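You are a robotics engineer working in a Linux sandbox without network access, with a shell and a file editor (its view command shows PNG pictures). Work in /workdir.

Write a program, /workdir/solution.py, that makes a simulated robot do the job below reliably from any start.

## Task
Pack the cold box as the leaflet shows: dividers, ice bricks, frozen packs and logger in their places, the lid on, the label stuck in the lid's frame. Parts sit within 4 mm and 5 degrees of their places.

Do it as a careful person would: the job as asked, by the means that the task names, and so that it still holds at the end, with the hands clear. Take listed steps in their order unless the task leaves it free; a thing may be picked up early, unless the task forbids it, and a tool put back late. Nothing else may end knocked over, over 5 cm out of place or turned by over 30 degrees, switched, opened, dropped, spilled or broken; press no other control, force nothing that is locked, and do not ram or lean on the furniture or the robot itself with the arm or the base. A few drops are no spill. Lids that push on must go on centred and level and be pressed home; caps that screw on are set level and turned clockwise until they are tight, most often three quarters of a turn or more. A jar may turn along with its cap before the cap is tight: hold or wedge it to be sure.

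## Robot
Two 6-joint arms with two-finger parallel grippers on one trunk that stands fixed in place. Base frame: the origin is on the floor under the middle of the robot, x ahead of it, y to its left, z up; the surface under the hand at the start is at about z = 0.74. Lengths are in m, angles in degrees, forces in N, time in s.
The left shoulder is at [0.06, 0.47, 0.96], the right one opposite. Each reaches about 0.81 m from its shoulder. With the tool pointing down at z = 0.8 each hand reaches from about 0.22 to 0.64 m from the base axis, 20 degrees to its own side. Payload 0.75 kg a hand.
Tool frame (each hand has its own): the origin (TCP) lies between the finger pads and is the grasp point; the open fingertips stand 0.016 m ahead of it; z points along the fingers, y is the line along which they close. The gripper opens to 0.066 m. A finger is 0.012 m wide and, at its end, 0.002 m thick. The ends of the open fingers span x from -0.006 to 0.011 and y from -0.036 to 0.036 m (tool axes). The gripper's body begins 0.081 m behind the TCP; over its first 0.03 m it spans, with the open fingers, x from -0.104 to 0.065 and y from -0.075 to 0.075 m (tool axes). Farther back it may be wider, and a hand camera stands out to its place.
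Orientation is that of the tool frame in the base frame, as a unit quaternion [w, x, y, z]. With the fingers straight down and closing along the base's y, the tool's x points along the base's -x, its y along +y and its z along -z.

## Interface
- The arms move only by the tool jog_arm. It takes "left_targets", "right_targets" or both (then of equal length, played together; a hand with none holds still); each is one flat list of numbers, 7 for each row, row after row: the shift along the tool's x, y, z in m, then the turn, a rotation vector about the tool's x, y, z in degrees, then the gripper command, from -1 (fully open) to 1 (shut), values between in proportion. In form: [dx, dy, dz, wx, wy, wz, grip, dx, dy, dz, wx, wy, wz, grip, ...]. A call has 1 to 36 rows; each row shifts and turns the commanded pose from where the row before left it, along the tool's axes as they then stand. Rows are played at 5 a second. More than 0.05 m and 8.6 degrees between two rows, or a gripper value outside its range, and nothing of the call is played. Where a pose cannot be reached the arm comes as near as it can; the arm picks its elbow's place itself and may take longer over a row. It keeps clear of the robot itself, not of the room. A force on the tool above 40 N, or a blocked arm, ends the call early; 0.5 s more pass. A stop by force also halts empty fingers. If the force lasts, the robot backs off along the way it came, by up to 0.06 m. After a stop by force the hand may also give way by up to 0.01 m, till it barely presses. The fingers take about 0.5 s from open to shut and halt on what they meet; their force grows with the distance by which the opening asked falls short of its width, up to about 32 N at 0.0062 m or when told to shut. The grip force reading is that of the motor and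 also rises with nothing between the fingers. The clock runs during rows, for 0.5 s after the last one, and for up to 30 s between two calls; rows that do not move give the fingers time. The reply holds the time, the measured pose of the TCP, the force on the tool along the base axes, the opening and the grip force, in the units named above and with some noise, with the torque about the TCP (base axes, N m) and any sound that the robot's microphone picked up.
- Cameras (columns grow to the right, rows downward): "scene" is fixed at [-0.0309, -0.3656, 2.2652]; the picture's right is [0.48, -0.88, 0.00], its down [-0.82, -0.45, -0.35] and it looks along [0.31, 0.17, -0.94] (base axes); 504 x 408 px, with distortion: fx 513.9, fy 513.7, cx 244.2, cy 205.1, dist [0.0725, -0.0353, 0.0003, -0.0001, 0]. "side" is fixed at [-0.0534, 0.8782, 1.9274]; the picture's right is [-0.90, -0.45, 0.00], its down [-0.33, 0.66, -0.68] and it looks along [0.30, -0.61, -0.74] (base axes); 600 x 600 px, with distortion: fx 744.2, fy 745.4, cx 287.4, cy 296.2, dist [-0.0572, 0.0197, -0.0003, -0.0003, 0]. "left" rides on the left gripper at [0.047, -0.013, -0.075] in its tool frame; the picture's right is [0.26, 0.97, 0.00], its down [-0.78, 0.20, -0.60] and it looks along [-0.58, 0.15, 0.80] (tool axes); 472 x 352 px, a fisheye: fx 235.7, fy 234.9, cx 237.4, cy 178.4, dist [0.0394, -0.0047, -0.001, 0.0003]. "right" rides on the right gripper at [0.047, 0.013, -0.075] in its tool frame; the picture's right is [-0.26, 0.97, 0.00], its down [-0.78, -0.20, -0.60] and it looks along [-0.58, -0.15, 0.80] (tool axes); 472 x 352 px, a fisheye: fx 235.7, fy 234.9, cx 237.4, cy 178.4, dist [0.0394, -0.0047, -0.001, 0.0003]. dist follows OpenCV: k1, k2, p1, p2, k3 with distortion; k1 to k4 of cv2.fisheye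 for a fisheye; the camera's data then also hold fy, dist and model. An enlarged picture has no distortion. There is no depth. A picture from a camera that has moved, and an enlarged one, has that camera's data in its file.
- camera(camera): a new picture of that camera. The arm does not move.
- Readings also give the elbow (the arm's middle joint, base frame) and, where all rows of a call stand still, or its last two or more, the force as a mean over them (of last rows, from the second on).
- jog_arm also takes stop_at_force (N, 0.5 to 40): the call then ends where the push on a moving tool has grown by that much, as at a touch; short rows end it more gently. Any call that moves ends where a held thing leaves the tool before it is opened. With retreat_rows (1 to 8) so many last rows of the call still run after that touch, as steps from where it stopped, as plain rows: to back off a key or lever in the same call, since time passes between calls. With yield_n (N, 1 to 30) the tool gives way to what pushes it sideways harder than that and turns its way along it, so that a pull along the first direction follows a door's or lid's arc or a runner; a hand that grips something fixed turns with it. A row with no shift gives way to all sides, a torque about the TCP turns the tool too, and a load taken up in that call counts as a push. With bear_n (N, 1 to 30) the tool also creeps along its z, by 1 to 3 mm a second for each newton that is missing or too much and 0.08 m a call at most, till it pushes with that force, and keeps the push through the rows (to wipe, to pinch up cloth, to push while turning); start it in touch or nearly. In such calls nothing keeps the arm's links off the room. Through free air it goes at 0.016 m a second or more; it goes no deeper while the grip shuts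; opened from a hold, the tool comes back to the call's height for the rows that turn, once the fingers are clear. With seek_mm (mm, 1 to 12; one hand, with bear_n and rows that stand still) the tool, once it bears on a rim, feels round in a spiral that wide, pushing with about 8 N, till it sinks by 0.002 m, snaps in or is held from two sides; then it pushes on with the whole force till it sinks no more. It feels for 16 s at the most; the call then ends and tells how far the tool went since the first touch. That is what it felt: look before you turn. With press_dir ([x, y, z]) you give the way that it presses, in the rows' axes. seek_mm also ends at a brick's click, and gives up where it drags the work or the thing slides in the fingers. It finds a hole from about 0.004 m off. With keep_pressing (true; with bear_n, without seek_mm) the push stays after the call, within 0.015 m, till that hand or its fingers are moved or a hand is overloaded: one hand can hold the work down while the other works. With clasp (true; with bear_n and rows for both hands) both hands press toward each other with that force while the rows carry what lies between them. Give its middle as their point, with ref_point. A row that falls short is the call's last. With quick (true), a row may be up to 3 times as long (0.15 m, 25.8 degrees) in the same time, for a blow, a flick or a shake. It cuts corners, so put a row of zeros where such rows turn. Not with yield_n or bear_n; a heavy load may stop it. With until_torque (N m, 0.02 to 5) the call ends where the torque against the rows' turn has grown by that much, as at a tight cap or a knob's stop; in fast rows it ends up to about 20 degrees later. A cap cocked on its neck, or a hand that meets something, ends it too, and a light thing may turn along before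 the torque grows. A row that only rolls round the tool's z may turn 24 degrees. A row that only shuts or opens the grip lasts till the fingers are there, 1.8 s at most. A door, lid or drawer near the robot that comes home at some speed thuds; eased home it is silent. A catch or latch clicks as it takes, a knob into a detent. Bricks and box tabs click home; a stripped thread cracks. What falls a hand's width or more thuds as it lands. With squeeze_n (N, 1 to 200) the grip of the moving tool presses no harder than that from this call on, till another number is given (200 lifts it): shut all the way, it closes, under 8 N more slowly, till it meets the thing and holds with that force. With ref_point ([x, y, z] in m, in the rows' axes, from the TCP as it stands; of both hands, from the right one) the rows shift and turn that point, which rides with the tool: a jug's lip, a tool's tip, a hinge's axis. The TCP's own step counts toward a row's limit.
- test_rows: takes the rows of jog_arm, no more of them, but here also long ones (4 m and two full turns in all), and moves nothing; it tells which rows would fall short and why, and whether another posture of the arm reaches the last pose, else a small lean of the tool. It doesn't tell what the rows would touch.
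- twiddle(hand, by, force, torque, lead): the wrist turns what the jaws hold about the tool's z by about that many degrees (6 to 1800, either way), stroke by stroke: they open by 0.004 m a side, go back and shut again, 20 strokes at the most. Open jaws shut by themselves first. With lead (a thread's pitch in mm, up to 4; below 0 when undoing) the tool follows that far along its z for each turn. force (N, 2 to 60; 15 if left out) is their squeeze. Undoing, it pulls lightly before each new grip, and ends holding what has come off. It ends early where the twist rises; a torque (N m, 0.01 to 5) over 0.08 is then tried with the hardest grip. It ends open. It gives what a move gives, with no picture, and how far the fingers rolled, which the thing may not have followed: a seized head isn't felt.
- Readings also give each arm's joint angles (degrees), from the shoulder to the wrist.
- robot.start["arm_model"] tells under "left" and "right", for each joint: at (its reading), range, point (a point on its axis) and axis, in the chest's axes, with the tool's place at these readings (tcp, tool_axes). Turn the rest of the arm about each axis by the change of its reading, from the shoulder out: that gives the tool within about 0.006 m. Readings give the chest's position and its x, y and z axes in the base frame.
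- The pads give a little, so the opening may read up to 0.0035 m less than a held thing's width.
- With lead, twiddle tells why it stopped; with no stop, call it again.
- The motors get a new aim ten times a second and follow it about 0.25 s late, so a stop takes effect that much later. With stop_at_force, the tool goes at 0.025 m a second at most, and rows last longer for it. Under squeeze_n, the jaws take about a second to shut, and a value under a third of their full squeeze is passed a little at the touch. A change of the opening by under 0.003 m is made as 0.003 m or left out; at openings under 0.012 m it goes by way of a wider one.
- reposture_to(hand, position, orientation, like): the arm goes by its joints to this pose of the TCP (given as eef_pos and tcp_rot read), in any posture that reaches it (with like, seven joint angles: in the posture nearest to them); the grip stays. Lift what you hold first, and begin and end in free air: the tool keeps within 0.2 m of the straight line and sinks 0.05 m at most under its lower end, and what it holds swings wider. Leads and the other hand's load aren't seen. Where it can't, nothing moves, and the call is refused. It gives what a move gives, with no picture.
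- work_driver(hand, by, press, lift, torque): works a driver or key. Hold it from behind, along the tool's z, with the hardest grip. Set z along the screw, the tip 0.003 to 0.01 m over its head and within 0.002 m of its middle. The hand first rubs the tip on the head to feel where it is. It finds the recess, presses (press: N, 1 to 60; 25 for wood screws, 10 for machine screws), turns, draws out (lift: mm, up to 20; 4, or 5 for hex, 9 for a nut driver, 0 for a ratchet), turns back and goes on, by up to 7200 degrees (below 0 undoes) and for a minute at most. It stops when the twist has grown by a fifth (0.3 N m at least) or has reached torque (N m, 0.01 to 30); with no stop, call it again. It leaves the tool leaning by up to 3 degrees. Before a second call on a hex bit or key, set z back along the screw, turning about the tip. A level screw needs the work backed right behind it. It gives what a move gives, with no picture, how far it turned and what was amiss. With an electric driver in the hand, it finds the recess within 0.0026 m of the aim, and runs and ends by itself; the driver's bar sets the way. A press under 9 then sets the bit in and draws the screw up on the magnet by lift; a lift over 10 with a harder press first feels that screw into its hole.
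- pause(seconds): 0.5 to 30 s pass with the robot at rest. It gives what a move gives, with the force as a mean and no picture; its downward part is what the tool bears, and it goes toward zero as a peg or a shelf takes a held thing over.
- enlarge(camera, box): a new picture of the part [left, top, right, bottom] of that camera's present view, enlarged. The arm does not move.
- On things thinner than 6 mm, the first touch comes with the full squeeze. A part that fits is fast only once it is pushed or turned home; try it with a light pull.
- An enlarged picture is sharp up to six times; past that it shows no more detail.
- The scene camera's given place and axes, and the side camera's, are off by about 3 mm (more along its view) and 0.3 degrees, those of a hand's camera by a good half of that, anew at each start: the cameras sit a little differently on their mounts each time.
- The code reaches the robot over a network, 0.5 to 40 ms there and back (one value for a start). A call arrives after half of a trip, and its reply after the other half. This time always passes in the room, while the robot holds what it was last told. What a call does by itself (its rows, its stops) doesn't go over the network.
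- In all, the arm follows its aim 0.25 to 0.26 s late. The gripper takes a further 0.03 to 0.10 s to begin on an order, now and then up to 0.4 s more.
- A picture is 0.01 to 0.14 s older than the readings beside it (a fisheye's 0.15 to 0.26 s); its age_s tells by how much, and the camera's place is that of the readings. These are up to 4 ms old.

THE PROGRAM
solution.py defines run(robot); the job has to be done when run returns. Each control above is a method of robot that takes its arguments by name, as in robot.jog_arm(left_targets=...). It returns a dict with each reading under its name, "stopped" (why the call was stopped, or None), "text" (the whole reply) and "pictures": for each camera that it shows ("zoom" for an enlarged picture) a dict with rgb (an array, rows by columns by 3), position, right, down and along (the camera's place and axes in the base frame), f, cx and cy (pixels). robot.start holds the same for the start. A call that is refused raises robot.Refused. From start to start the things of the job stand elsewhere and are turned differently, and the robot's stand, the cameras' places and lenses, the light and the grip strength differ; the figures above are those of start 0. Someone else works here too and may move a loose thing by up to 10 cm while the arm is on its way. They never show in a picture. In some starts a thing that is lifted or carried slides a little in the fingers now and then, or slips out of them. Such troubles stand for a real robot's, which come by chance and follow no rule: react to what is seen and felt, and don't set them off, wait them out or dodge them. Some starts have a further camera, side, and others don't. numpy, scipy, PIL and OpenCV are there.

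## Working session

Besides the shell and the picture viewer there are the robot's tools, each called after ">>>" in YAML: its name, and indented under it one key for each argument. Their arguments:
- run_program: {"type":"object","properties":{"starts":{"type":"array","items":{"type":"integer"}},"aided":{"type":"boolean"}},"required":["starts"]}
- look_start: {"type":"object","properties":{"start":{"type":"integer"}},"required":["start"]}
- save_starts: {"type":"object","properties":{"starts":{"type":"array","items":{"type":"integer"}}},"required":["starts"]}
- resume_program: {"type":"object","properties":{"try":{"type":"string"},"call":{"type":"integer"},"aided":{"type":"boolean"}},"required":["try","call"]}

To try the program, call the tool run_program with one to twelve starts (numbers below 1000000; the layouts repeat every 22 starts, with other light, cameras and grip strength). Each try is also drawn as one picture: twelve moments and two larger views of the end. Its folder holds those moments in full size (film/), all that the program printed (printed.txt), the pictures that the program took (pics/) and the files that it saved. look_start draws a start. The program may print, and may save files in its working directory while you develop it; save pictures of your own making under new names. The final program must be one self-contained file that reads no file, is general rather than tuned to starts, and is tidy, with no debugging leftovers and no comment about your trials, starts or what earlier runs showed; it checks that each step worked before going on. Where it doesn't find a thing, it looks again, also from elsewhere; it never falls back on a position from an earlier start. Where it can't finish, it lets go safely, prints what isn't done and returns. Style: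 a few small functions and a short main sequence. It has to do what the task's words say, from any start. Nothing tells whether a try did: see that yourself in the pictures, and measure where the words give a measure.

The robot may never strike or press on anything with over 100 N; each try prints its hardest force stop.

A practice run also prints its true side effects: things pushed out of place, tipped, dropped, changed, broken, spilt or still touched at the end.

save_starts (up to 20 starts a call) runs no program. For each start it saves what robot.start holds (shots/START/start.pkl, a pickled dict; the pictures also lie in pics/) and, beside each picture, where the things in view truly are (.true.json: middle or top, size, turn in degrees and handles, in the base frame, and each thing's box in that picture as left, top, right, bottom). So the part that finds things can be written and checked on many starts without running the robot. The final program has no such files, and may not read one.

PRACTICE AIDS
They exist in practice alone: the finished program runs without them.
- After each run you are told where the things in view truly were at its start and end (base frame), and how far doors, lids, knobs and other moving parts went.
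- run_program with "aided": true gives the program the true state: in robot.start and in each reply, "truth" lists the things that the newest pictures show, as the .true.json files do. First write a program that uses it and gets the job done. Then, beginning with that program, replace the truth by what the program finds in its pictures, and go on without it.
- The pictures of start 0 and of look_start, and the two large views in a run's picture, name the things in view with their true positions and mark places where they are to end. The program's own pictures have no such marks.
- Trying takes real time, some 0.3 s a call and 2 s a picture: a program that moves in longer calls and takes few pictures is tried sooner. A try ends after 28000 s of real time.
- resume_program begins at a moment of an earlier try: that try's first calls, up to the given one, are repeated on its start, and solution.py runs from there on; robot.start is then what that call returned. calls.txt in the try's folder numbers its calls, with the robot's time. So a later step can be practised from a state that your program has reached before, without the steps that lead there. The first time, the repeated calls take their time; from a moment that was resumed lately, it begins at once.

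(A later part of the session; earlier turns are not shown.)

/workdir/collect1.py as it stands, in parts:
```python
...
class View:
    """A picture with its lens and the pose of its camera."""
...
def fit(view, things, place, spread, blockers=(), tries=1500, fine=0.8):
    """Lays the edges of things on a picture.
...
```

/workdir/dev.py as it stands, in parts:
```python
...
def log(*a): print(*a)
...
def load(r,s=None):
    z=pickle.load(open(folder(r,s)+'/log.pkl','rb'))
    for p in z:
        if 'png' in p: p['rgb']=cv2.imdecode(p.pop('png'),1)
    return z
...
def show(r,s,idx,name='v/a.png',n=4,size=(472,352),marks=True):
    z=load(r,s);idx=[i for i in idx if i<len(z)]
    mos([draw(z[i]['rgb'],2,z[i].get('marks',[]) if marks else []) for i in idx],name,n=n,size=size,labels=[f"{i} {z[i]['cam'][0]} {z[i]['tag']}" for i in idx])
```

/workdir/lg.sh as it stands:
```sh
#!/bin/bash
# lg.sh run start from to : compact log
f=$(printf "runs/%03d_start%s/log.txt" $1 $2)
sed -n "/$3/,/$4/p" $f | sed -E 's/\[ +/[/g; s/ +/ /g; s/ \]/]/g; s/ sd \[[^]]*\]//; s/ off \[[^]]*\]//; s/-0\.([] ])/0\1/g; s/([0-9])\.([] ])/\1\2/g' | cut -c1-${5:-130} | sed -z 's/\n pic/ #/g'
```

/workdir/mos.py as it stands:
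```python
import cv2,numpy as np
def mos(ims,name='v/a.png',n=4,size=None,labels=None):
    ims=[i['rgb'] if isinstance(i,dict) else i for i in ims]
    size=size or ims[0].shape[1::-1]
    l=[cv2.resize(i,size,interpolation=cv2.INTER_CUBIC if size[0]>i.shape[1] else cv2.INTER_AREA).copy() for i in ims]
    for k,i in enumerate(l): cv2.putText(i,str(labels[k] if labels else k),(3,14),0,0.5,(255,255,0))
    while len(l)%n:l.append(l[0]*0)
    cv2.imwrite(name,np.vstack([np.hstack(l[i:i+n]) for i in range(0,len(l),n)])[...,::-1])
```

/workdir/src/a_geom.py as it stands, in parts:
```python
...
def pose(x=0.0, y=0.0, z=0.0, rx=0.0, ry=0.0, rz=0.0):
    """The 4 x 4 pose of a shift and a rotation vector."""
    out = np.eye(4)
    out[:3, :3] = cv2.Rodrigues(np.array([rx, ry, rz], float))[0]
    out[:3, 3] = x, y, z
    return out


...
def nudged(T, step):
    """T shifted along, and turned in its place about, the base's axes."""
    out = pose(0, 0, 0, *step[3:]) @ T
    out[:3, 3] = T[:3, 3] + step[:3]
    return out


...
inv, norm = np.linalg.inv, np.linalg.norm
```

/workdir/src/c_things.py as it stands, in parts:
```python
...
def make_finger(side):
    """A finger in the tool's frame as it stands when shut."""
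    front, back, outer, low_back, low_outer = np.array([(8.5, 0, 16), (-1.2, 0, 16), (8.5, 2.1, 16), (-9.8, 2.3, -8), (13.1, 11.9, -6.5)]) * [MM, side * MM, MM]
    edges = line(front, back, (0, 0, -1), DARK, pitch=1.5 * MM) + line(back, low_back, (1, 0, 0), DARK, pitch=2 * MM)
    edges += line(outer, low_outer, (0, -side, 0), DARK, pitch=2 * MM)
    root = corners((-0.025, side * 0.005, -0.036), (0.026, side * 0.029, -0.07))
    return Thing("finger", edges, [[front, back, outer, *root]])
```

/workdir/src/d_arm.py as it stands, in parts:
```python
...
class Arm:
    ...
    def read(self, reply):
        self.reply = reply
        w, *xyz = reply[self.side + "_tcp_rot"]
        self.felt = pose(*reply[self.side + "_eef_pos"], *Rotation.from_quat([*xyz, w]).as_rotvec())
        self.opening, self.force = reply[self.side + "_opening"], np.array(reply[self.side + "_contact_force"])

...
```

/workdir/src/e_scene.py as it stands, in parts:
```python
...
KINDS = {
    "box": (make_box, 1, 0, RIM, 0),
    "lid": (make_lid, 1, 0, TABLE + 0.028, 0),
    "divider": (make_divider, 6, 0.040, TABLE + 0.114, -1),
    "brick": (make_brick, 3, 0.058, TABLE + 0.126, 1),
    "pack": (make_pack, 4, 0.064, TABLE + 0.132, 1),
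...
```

```bash
cd /workdir && ./lg.sh 15 0 "## brick -0.088" "## brick 0.018" 120
```

```text
## brick -0.088
 mv r 348.4 [0.404 -0.288 1.076] miss [-0.2 -1 0.9 1.1 0.2 0] F [-9.2 1.1 -3.2] 0.0657
 loc r [-2.4 1.5 1.2 0.6 0.4 -0.2] None bo0.74/566 li0.75/315 di0.33/39 di0.35/42 di0.08/9 di0.44/52 di0.72/86 di0.70/83 # 47
 plan -0.053 10 [50 -0.021 -0.115 0.597 0.361 0.004]
 mv l 357.1 [0.493 0.311 0.911] miss [-1 -0.5 0.9 -0.6 0.3 0.3] F [1.2 0.2 4.3] 0.066
 loc l [-5.6 -2.4 -1.1 0.4 0.4 0.6] [0.3 0.5 0.2 0.4 0 0.4] li0.89/62 br0.97/34 br0.76/54 br0.98/91 # 48
 TRUE [0.571, 0.321, 0.805] -86.0 0 [0.744, 0.866] est-true [-1.3 0.3 0.2] rot [0.4 0 4.7]
 mv l 358.9 [0.503 0.31 0.879] miss [-3 -2.5 -1.3 -0.3 0.8 0] F [-7 2.7 4.3] 0.044
 mv l 360.6 [0.531 0.313 0.859] miss [-1.3 -1.9 0.4 -0.6 0.1 -0.1] F [-7.2 1.9 5.3] 0.044
 grip l 0.0217 31.3
 in hand [0.358 0 0.403 0 -0.059 0]
 mv l 364.3 [0.53 0.313 0.922] miss [-2.7 -0.4 -6 -0.1 0.7 -0.1] F [3.3 -1.3 -8.4] 0.0217
 mv l 370.0 [0.371 -0.093 1.037] miss [-1.6 -3 -5.7 0.8 -0.5 -0.3] F [-5.8 21.3 -7.7] 0.0217
 lower 0.025 lean 7.0 foot [-0.6 -1.6 19.4 -6.2 -0.5 -0.3]
 mv l 371.2 [0.371 -0.094 1.035] miss [-1.6 -1.5 5.1 -0.2 -0.4 -0.2] F [-0.7 2.9 -3.8] 0.0217
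 lower 0.012 lean 6.0 foot [-0.9 -2.1 17.4 -6.2 -0.4 -0.2]
 loc r [0.5 -1.3 2.4 0.8 0.2 -0.3] [3.8 0.4 9.7 0.1 0.4 0] bo0.76/222 li0.74/311 di0.59/62 di0.39/46 di0.08/10 br0.69/37 # 49
 TRUE [0.411, -0.095, 0.989] -91.0 7 [0.926, 1.052] est-true [1 0 3.7] rot [-6.2 0 -0.2]
 loc l [3 4.8 6.3 -0.8 -0.1 -0.2] [-1.3 1.3 0 0 0.8 0.5] bo0.80/237 li0.84/51 di0.66/48 di0.55/11 di0.72/62 di0.61/49 di # 50
 TRUE [0.411, -0.095, 0.989] -91.0 7 [0.926, 1.052] est-true [3 6.6 10.5] rot [-7.2 0.6 -0.4]
 loc r [-0.1 0.6 1.3 0.4 0.1 -0.3] [-2.4 0 0.1 0 -0.8 0] bo0.68/227 li0.77/320 di0.64/76 di0.41/49 di0.08/10 di0.33/13 b # 51
 TRUE [0.411, -0.095, 0.989] -91.0 7 [0.926, 1.052] est-true [1.4 6.7 10.6] rot [-7.2 -0.2 -0.3]
 mv l 374.5 [0.374 -0.094 1.004] miss [1.6 0.4 -7 0.6 0.2 0.4] F [-5.8 21.1 -6.9] 0.0217
 lower 0.003 lean 6.0 foot [1.4 1.6 -4.2 -5.4 0.2 0.4]
 mv l 378.0 [0.373 -0.096 0.982] miss [0.2 1.4 -7.9 0.7 0.4 0.5] F [-1.8 6.3 -2.4] 0.0217
 lower -0.018 lean 4.5 foot [-0.4 2.8 -26.2 -3.8 0.3 0.5]
 mv l 379.2 [0.373 -0.099 0.976] miss [0.4 -0.3 -3 0 0 -0.1] F [-6.1 21 -6] 0.0217
 lower -0.029 lean 3.7499999999999996 foot [0.4 -0.2 -32 -3.7 0 -0.1]
 mv l 386.2 [0.372 -0.102 0.958] miss [0 -0.7 -0.4 -0.2 -0.3 0.1] F [-0.7 4 -1.3] 0.0217
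 lower -0.05 lean 2.75 foot [0.5 -1.4 -50.2 -2.9 -0.3 0.1]
 loc r [1.5 -0.1 0.3 0.1 -0.2 0.1] [0.1 0 0.2 0 0.9 0] bo0.75/322 li0.79/333 br0.54/36 br0.44/17 br0.48/42 pa0.55/18 pa0 # 52
 TRUE [0.408, -0.105, 0.904] -90.0 3 [0.842, 0.966] est-true [1.3 5.8 12] rot [-2.9 0.6 0.1]
 mv l 390.1 [0.375 -0.106 0.957] miss [2.3 -2.2 25.9 -1.8 -2.2 -0.4] F [-4 11.6 8.7] 0.0217
 lower -0.07649999999999998 lean 1.25 foot [6.3 -6 -49.3 -3 -2.2 -0.4]
RETRY
 mv l 392.0 [0.369 -0.094 1.025] miss [-2.3 -2.8 -7.1 0.8 0.1 -0.4] F [6.7 -26.6 -0.5] 0.0217
 lower 0.025 lean 7.0 foot [-2.5 -1.6 17.7 -6.2 0.1 -0.4]
 mv l 393.2 [0.369 -0.094 1.016] miss [-1.6 -0.9 -3.3 0 0 -0.2] F [-0.3 1.6 -3.7] 0.0217
 lower 0.012 lean 6.0 foot [-1.7 -1 8.7 -6 0.1 -0.2]
 loc r [1.2 0.6 0.5 -0.1 -0.3 0.2] [0.7 0 0.3 0 2.3 0] bo0.78/211 li0.82/347 di0.18/15 di0.33/39 br0.57/33 br0.39/47 # 53
 TRUE [0.404, -0.101, 0.961] -91.0 6 [0.896, 1.027] est-true [1.1 6.9 13.7] rot [-6 2.3 -0.3]
 loc l [4.2 0.7 -1.3 -0.1 0 -0.2] [1.5 -0.1 0 0.1 -0.2 0.1] bo0.77/241 li1.00/10 di0.68/66 di0.75/27 di0.68/63 di0.47/40 # 54
 TRUE [0.404, -0.101, 0.961] -91.0 6 [0.896, 1.027] est-true [5.9 5.9 12] rot [-5.6 2.1 -0.1]
 loc r [1.2 0.3 0.4 -0.1 -0.2 0.2] [-3.8 0 1.5 0 0.6 0] bo0.79/210 li0.82/349 di0.15/11 di0.34/40 br0.57/33 br0.42/50 # 55
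 TRUE [0.404, -0.101, 0.961] -91.0 6 [0.896, 1.027] est-true [1.5 6.1 13.7] rot [-5.6 2.7 -0.2]
 mv l 395.8 [0.375 -0.096 1.011] miss [1.4 1.3 3.3 -0.5 0.3 0.5] F [-5.3 21.4 -6] 0.0217
 lower 0.003 lean 3.7499999999999996 foot [0.9 0.7 6.2 -4.2 0.3 0.5]
 mv l 401.0 [0.375 -0.099 0.985] miss [1.3 1.6 -1.9 0 0.3 0.1] F [-2.4 8.8 -2.1] 0.0217
 lower -0.018 lean 2.25 foot [0.8 1.7 -20.1 -2.2 0.3 0.1]
 mv l 402.4 [0.375 -0.101 0.978] miss [1.4 0.5 2.1 -0.3 -0.1 0] F [-4.8 22.3 -6.5] 0.0217
 lower -0.029 lean 1.5 foot [1.6 0.1 -26.8 -1.8 -0.1 0]
 mv l 411.7 [0.374 -0.105 0.956] miss [0.4 -1.8 1.2 -0.5 -0.7 -0.3] F [5.5 -20.8 0.6] 0.0217
 lower -0.05 lean 0.25 foot [1.5 -2.8 -48.5 -0.7 -0.7 -0.3]
 loc r [1.5 -0.6 0.1 0.1 -0.1 0.1] [0.3 0 -1.4 0 0.7 0] bo0.79/333 li0.77/330 br0.54/36 br0.38/15 br0.45/40 pa0.53/17 pa # 56
 TRUE [0.408, -0.106, 0.904] -91.0 1 [0.843, 0.965] est-true [0.8 4.4 12.1] rot [-0.7 0.1 -0.3]
 mv l 415.5 [0.377 -0.105 0.955] miss [3.1 -0.5 23 -1.4 -2.2 0.1] F [1.8 -10.2 10.1] 0.0217
 lower -0.07349999999999998 lean 0.0 foot [6.9 -2.9 -49.3 -1.4 -2.2 0.1]
RETRY
 mv l 417.6 [0.376 -0.097 1.028] miss [-0.4 -0.5 -2.2 0.4 0.2 -0.4] F [6.9 -27.6 -0.9] 0.0217
 lower 0.025 lean 6.5 foot [-0.7 0 22.6 -6.1 0.2 -0.4]
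 mv l 419.0 [0.377 -0.097 1.021] miss [1.1 1.4 4.2 -0.3 0 0.3] F [-4.4 15.2 -3.9] 0.0217
 lower 0.012 lean 5.25 foot [1.1 1 16.3 -5.6 0 0.3]
 loc r [1 -0.1 0.1 0.1 -0.1 0.1] [1.4 0.1 -0.4 0 2 0] bo0.79/211 li0.82/349 di0.22/26 di0.13/16 br0.65/36 br0.45/54 # 57
 TRUE [0.41, -0.102, 0.969] -91.0 6 [0.905, 1.034] est-true [1.4 6 12.6] rot [-5.6 1.9 0.2]
 loc l [2 0.5 -0.5 -0.2 -0.1 -0.2] [1.6 -0.6 0 0.5 0.1 0.7] bo0.80/230 li1.00/11 di0.68/58 di0.53/16 di0.65/52 di0.45/33 # 58
 TRUE [0.41, -0.102, 0.969] -91.0 6 [0.905, 1.034] est-true [2.8 5.7 12.9] rot [-5.1 2 1]
 loc r [0.9 -0.2 0.1 0.1 -0.1 0.1] [-1 0 -0.3 0 0.1 0] bo0.79/210 li0.82/348 di0.21/25 di0.14/17 br0.65/36 br0.45/54 # 59
 TRUE [0.41, -0.102, 0.969] -91.0 6 [0.905, 1.034] est-true [1.6 5.7 12.7] rot [-5.1 2.1 1]
 mv l 421.8 [0.375 -0.102 1.008] miss [0.2 0.2 -0.2 0.1 -0.1 -0.1] F [-2.3 8.7 -1.8] 0.0217
 lower 0.003 lean 2.75 foot [0.4 0.3 2.8 -2.7 -0.1 -0.1]
 mv l 426.4 [0.376 -0.102 0.986] miss [1.4 1.8 -1.2 0.1 0.1 0.4] F [-3.6 15.5 -4.8] 0.0217
 lower -0.018 lean 1.5 foot [1.1 2.2 -19.3 -1.4 0.1 0.4]
 mv l 427.7 [0.377 -0.104 0.977] miss [1.9 1.7 1.1 -0.1 -0.1 0.3] F [-4.3 20.2 -3.9] 0.0217
 lower -0.029 lean 0.75 foot [2.1 1.7 -27.8 -0.8 -0.1 0.3]
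 mv l 436.6 [0.377 -0.104 0.95] miss [2.5 2.4 -5.4 0.6 0 0.3] F [1.3 -2.7 -2.2] 0.0217
 lower -0.05 lean 0.0 foot [2.5 3.6 -55.4 0.6 0 0.3]
 loc r [0.8 0.5 0.4 0.1 0 0] [-0.1 0 1.1 0 0.9 0] bo0.76/348 li0.74/315 br0.54/36 br0.38/15 br0.43/38 pa0.55/18 pa0.44/4 # 60
 TRUE [0.411, -0.104, 0.898] -91.0 1 [0.836, 0.959] est-true [1.4 4 13.7] rot [0.6 0.9 0.3]
 mv l 440.0 [0.377 -0.103 0.928] miss [2 3.8 -3.5 0.6 0.4 0.6] F [-1 5.6 -3.5] 0.0217
 lower -0.07199999999999998 lean 0.0 foot [1.2 5.1 -75.7 0.6 0.4 0.6]
 mv l 442.8 [0.377 -0.104 0.906] miss [1.2 3.3 -3.9 0.5 0.1 0.4] F [-0.3 3.7 -1.5] 0.0217
 lower -0.09399999999999997 lean 0.0 foot [1 4.4 -98 0.5 0.1 0.4]
 in hand [1.105 0.965 11.415 0.791 7.746 1.343]
 grip l 0.0276 0.1
 mv l 445.7 [0.378 -0.102 0.964] miss [0.1 1.6 -5.8 0.7 -0.1 -0.2] F [-0.8 3 -6.1] 0.0276
 loc l [-0.5 0.3 1.3 -0.2 0.4 0.1] [1 2.7 1.1 0.2 -0.2 -0.5] bo0.81/343 di0.39/38 di0.45/42 di0.54/41 di0.63/58 di0.51/4 # 61
 TRUE [0.412, -0.103, 0.824] -91.0 0 [0.763, 0.885] est-true [0.2 3.9 1.1] rot [0.2 -0.2 -0.5]
## brick 0.018
```

```bash
cd /workdir && python -c "
from dev import *
show(15,0,[47,49,50,52],n=2,size=(800,596))
show(15,3,[91],name='v/b.png',n=1,size=(700,520))"
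```

```text
(no output)
```

View /workdir/v/a.png

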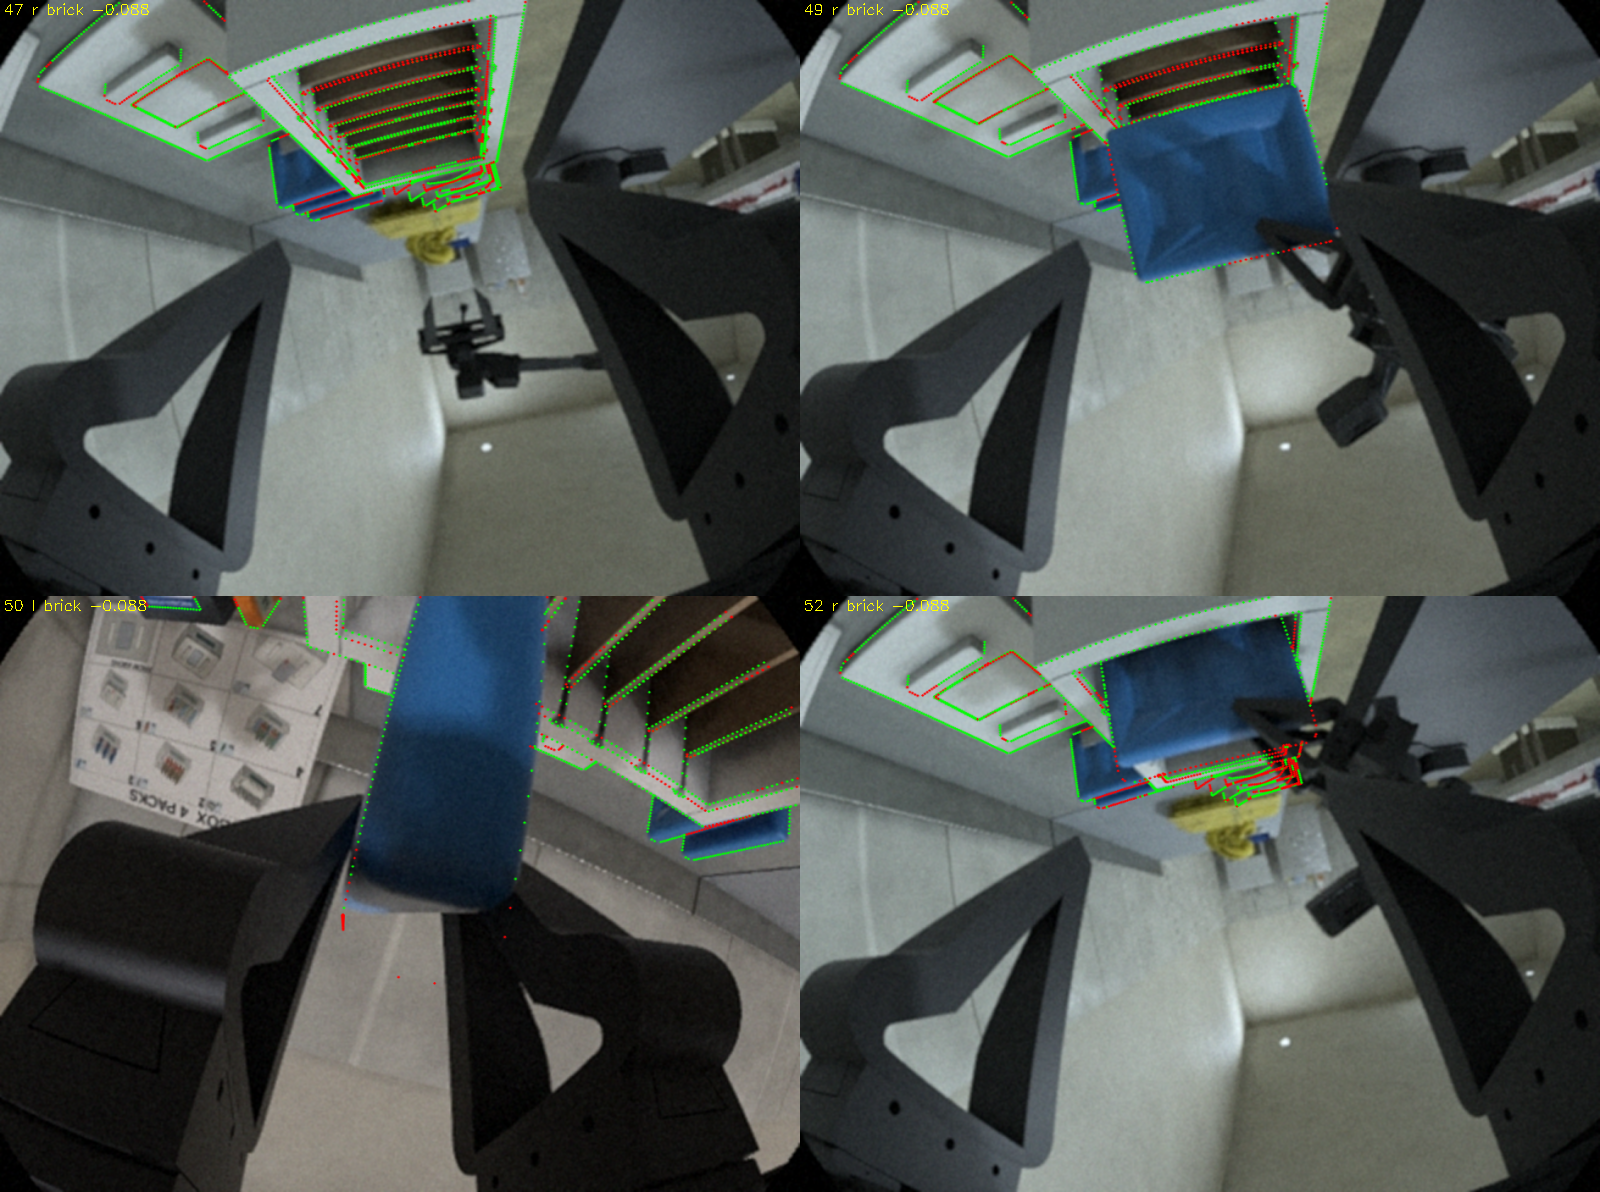

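View /workdir/v/b.png

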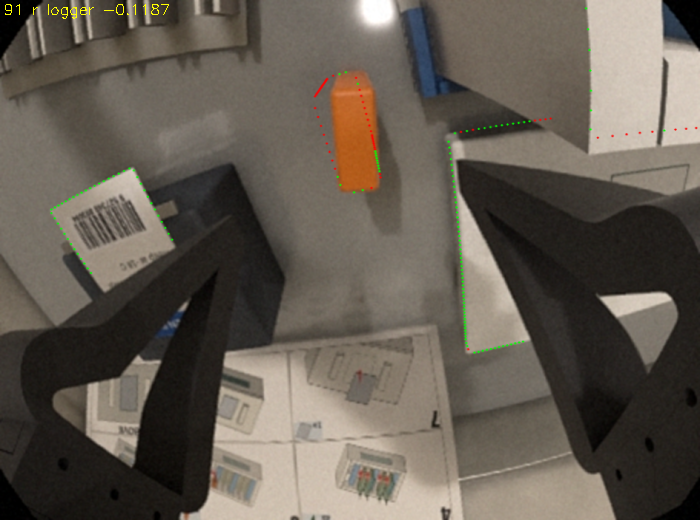

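```bash
cd /workdir && cat > et.py <<'E'
import re,sys,numpy as np
r=int(sys.argv[1])
for s in sys.argv[2:]:
    print('start',s)
    for blk in open(f'runs/{r:03d}_start{s}/log.txt').read().split('## ')[1:]:
        e=[np.array(x.split(),float) for x in re.findall(r'est-true \[([^]]*)\]',blk)]
        print(blk.split('\n')[0][:14].ljust(14),' | '.join('%3.0f%3.0f%3.0f'%tuple(np.round(x)+0.0) for x in e[:9]))
E
python et.py 15 0 3 5
cat > t8.py <<'E'
from dev import *
MK=dict((n,k[0]) for n,k in KINDS.items())
def scene_of(p):
    ts=[]
    for n,P in p['things']:
        t=MK[n]();t.pose=P;ts.append(t)
    return ts
def fingers_of(p):
    f=[make_finger(1),make_finger(-1)]
    for t,s in zip(f,(1,-1)): t.pose=p['hand']@pose(y=s*p['op']/2)
    return f
if __name__=='__main__':
  z=load(15,0)
  for i in (50,54,58,61):
    p=z[i];ts=scene_of(p);held=ts[10]
    for names in (['box'],['box','lid'],['box','divider'],['box','divider','lid','brick','logger','label']):
        v=View(p);M=inv(p['hand'])@p['pose']
        def place(s): v.pose=nudged(p['hand'],s)@M
        u,c,sc=fit(v,[t for t in ts if t.name in names and t is not held],place,np.array([6,6,6,1.5,1.5,1.5])*U,[held]+fingers_of(p))
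        print(i,len(names),np.round(u/U,1),np.round(np.sqrt(np.diag(c))/U,1),sum(h for _,h in sc))
E
python t8.py
```

```text
start 0
divider 0.109   -1  2  0 |   0 -4 -2 |  -5  2 -6 |   0  2  1 |   1  2  2 |   1  2  1
divider 0.0710   0 -1  0 |   0  0  0 |   3  2  2 |   0  2  1 |   0  0  1 |   2  2  1
divider 0.033    1 -1  1 |   1 -1  0 |   1  2  1 |   0  2  1 |   0  0  0 |   0  2  3
divider 0.003    2 -2  0 |  -1 -2 -1 |  -3  2  1 |  -1  2  1 |   0  2  2 |   0  3  4
divider -0.035   2 -3  0 |  -1 -2  0 |  -4  3  2 |  -1  3  1 |  -1  2  1 |  -1  2  3
divider -0.073   2  0  0 |  -1  1  2 |  -3  3  3 |  -1  3  2 |  -1  2  2 |   1  2  7
brick -0.088    -1  0  0 |   1  0  4 |   3  7 10 |   1  7 11 |   1  6 12 |   1  7 14 |   6  6 12 |   2  6 14 |   1  4 12
brick 0.018      0  1 -2 |   1  0  2 |   2  2  1 |   1  2  1 |   0  2  1 |   3  0 10
brick 0.124      0  1 -1 |   2 -1  2 |   1  0  1 |   2  0  2 |   1  2 -1 |  -3 -1  4
pack -0.054      1 -1  1 |   0  1 -1 |  -1 -1  1 |  -1 -1  0 |  -2 -1  0 |   0 -2  6
pack -0.016      1 -1  0 |  -1  1 -1 |   0 -1  2 |  -1 -1  0 |  -3  0 -1 |   1 -2  7
pack 0.052       2 -1  0 |   0  0 -2 |   1 -2  0 |   0 -2 -1 |  -1 -1 -2 |   0  0  8
pack 0.09        0  0  0 |  -1  1 -2 |   0 -1 -1 |  -1 -1 -2 |  -1 -1 -1 |   1  0 -2
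logger -0.1187   0  1  0 |   1  1  3 |   1  2  3 |   1  2  3 |   0  2  1 |   1  0-38
start 3
divider 0.109    1  0  0 |  -1  2  1 |   6  0  0 |   0  0  1 |   1  0  1 |   0  1  2
divider 0.0710   2  2  1 |   0  4  2 |   1  0  5 |   1  0  1 |   2 -1  0 |   1  1  2
divider 0.033    1  4  0 |   0  3  2 |   1  1  2 |   0  0  1 |   0  0  0 |   1  2  2
divider 0.003    0  3  0 |   0  3  0 |   1  1  2 |   0  1  0 |   1  1  1 |   1  3  3
divider -0.035   0  4  0 |   2  3  1 |  -1  2  2 |   1  2  0 |   2  1 -1 |   1  3  4
divider -0.073   0  1  0 |   2  2  0 |   1  3  3 |   2  3  1 |   2  2  0 |   2  2  6
brick -0.088     0  4  0 |   0  2  1 |   0  2  2 |   0  2  1 |   1  3  1 |   0  3  1
brick 0.018      1  3  0 |   0  0  1 |  -1  0  0 |   0  0  1 |   0  1  1 |  -1 -2 14
brick 0.124      1  3  0 |   0  0  2 |  -2 -1  1 |   0  0  1 |   0  0 -1 |  -1 -2  9
pack -0.054      0 -1  0 |  -4  2 -2 |  -2  0 -2 |  -3  0 -1 |  -4  0  0 |  -3 -4 -1
pack -0.016     -1 -1  0 |  -2  0 -1 |   0  0  1 |  -2  0 -1 |  -2  1  0 |  -1 -4  7
pack 0.052       2  2  0 |  -2 -2 -2 |  -1 -2  1 |  -2 -2 -1 |  -2  1 -2 |  -2 -1 -5
pack 0.09        1  2  0 |  -2 -1 -2 |  -1 -3 -2 |  -2 -3 -2 |  -1 -1 -1 |  -1  1 -4
logger -0.1187   2 -2  1
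start 5
divider 0.109    0  3  0 |   0 -2  0 |  -3  2  0 |   0  2  2 |   0  2  3 |   1  2  1
divider 0.0710   1  2  0 |   1  0  1 |   2  1  2 |   1  1  1 |   0  1  2 |   1  2  2
divider 0.033    1  1  0 |   1  1  3 |   1  1  3 |   1  1  3 |   2  1  1 |   2  1  2
divider 0.003    1  0  0 |   2  1  1 |   2  2  2 |   2  2  1 |   2  2  1 |   0  0  1
divider -0.035   1 -2  0 |   2  0  1 |   1  0  1 |   1  0  1 |   2  1  1 |   1  0  0
divider -0.073   1  0  0 |   2  1  2 |   3  0  2 |   2  0  2 |   2  0  1 |   2 -1  7
brick -0.088    -2  1 -1 |   0  3  0 |   2 -1  1 |   0 -1  1 |   1  0  1 |  -1  0 -5
brick 0.018      1  0 -1 |   0 -3  2 |   0 -1  1 |   1 -1  1 |   0  0  0 |  -2 -1  9
brick 0.124      1  1  0 |   1 -1  1 |   1  1 -2 |   1  1  0 |   0  1 -2 |   0 -1  1
pack -0.054      1 -3  1 |  -2  0 -2 |  -2  0  2 |  -2 -1 -1 |  -3  0 -1 |   0 -3  5
pack -0.016      1 -2  0 |  -3  0 -1 |  -3 -2  2 |  -3 -2  0 |  -3 -1  1 |   0 -3  5
pack 0.052       2 -1  0 |   0 -1 -2 |   1 -2  3 |   0 -2 -1 |  -1 -1 -1 |   0  0  9
pack 0.09        0  1  0 |   0 -1 -2 |  -1 -2 -2 |   0 -2 -2 |   0  0 -1 |   0  1 -4
logger -0.1187   1 -1  0 |   1  2  4 |   2  1  0 |   1  1  2 |   0  1  2 |   2 -2-29
50 1 [-0.9  0.9  1.6 -0.3  0.2 -0.3] [1.7 1.7 1.1 0.3 0.5 0.4] 266.0
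50 2 [ 0.1 -1.4  0.8  0.1  0.2  0.2] [0.8 1.  0.5 0.2 0.2 0.2] 309.0
50 2 [-5.   2.5 -0.8 -0.5 -1.2 -0.5] [1.5 0.6 0.6 0.1 0.4 0.2] 485.0
50 6 [ 0.3  0.5 -0.1 -0.1  0.  -0. ] [0.7 0.4 0.4 0.1 0.1 0.1] 625.0
54 1 [-2.4 -1.9  2.2 -0.1  0.1  0. ] [1.5 1.3 1.  0.2 0.4 0.4] 291.0
54 2 [-1.8 -1.8  2.5 -0.2  0.3 -0. ] [1.2 1.2 0.7 0.2 0.2 0.4] 298.0
54 2 [-6.6  1.3  1.7 -0.7 -0.9 -0.7] [1.3 0.4 0.4 0.1 0.3 0.2] 547.0
54 6 [ 0.7  0.1 -0.1 -0.   0.1  0. ] [0.6 0.3 0.3 0.1 0.2 0.1] 623.0
58 1 [-2.6 -1.9  2.  -0.1  0.1 -0.1] [1.5 1.4 1.1 0.2 0.5 0.4] 265.0
58 2 [-1.5 -2.2  2.4 -0.1  0.4  0. ] [1.1 1.3 0.7 0.2 0.2 0.3] 277.0
58 2 [-7.1  1.9  0.9 -0.6 -1.1 -0.9] [1.4 0.5 0.5 0.1 0.3 0.2] 474.0
58 6 [-1.8 -0.6  1.8 -0.2  0.2 -0.1] [0.8 0.3 0.4 0.1 0.2 0.1] 530.0
61 1 [-1.7 -1.1 -1.2  0.1 -0.7  0.1] [1.  0.6 0.5 0.1 0.3 0.3] 390.0
61 2 [-1.7 -1.1 -1.2  0.1 -0.7  0.1] [1.  0.6 0.5 0.1 0.3 0.3] 390.0
61 2 [-2.   0.5 -0.1 -0.1 -0.3 -0.3] [0.9 0.2 0.2 0.1 0.1 0.2] 618.0
61 6 [ 0.2  0.1  0.1 -0.   0.   0. ] [0.6 0.2 0.1 0.  0.1 0.1] 658.0
```

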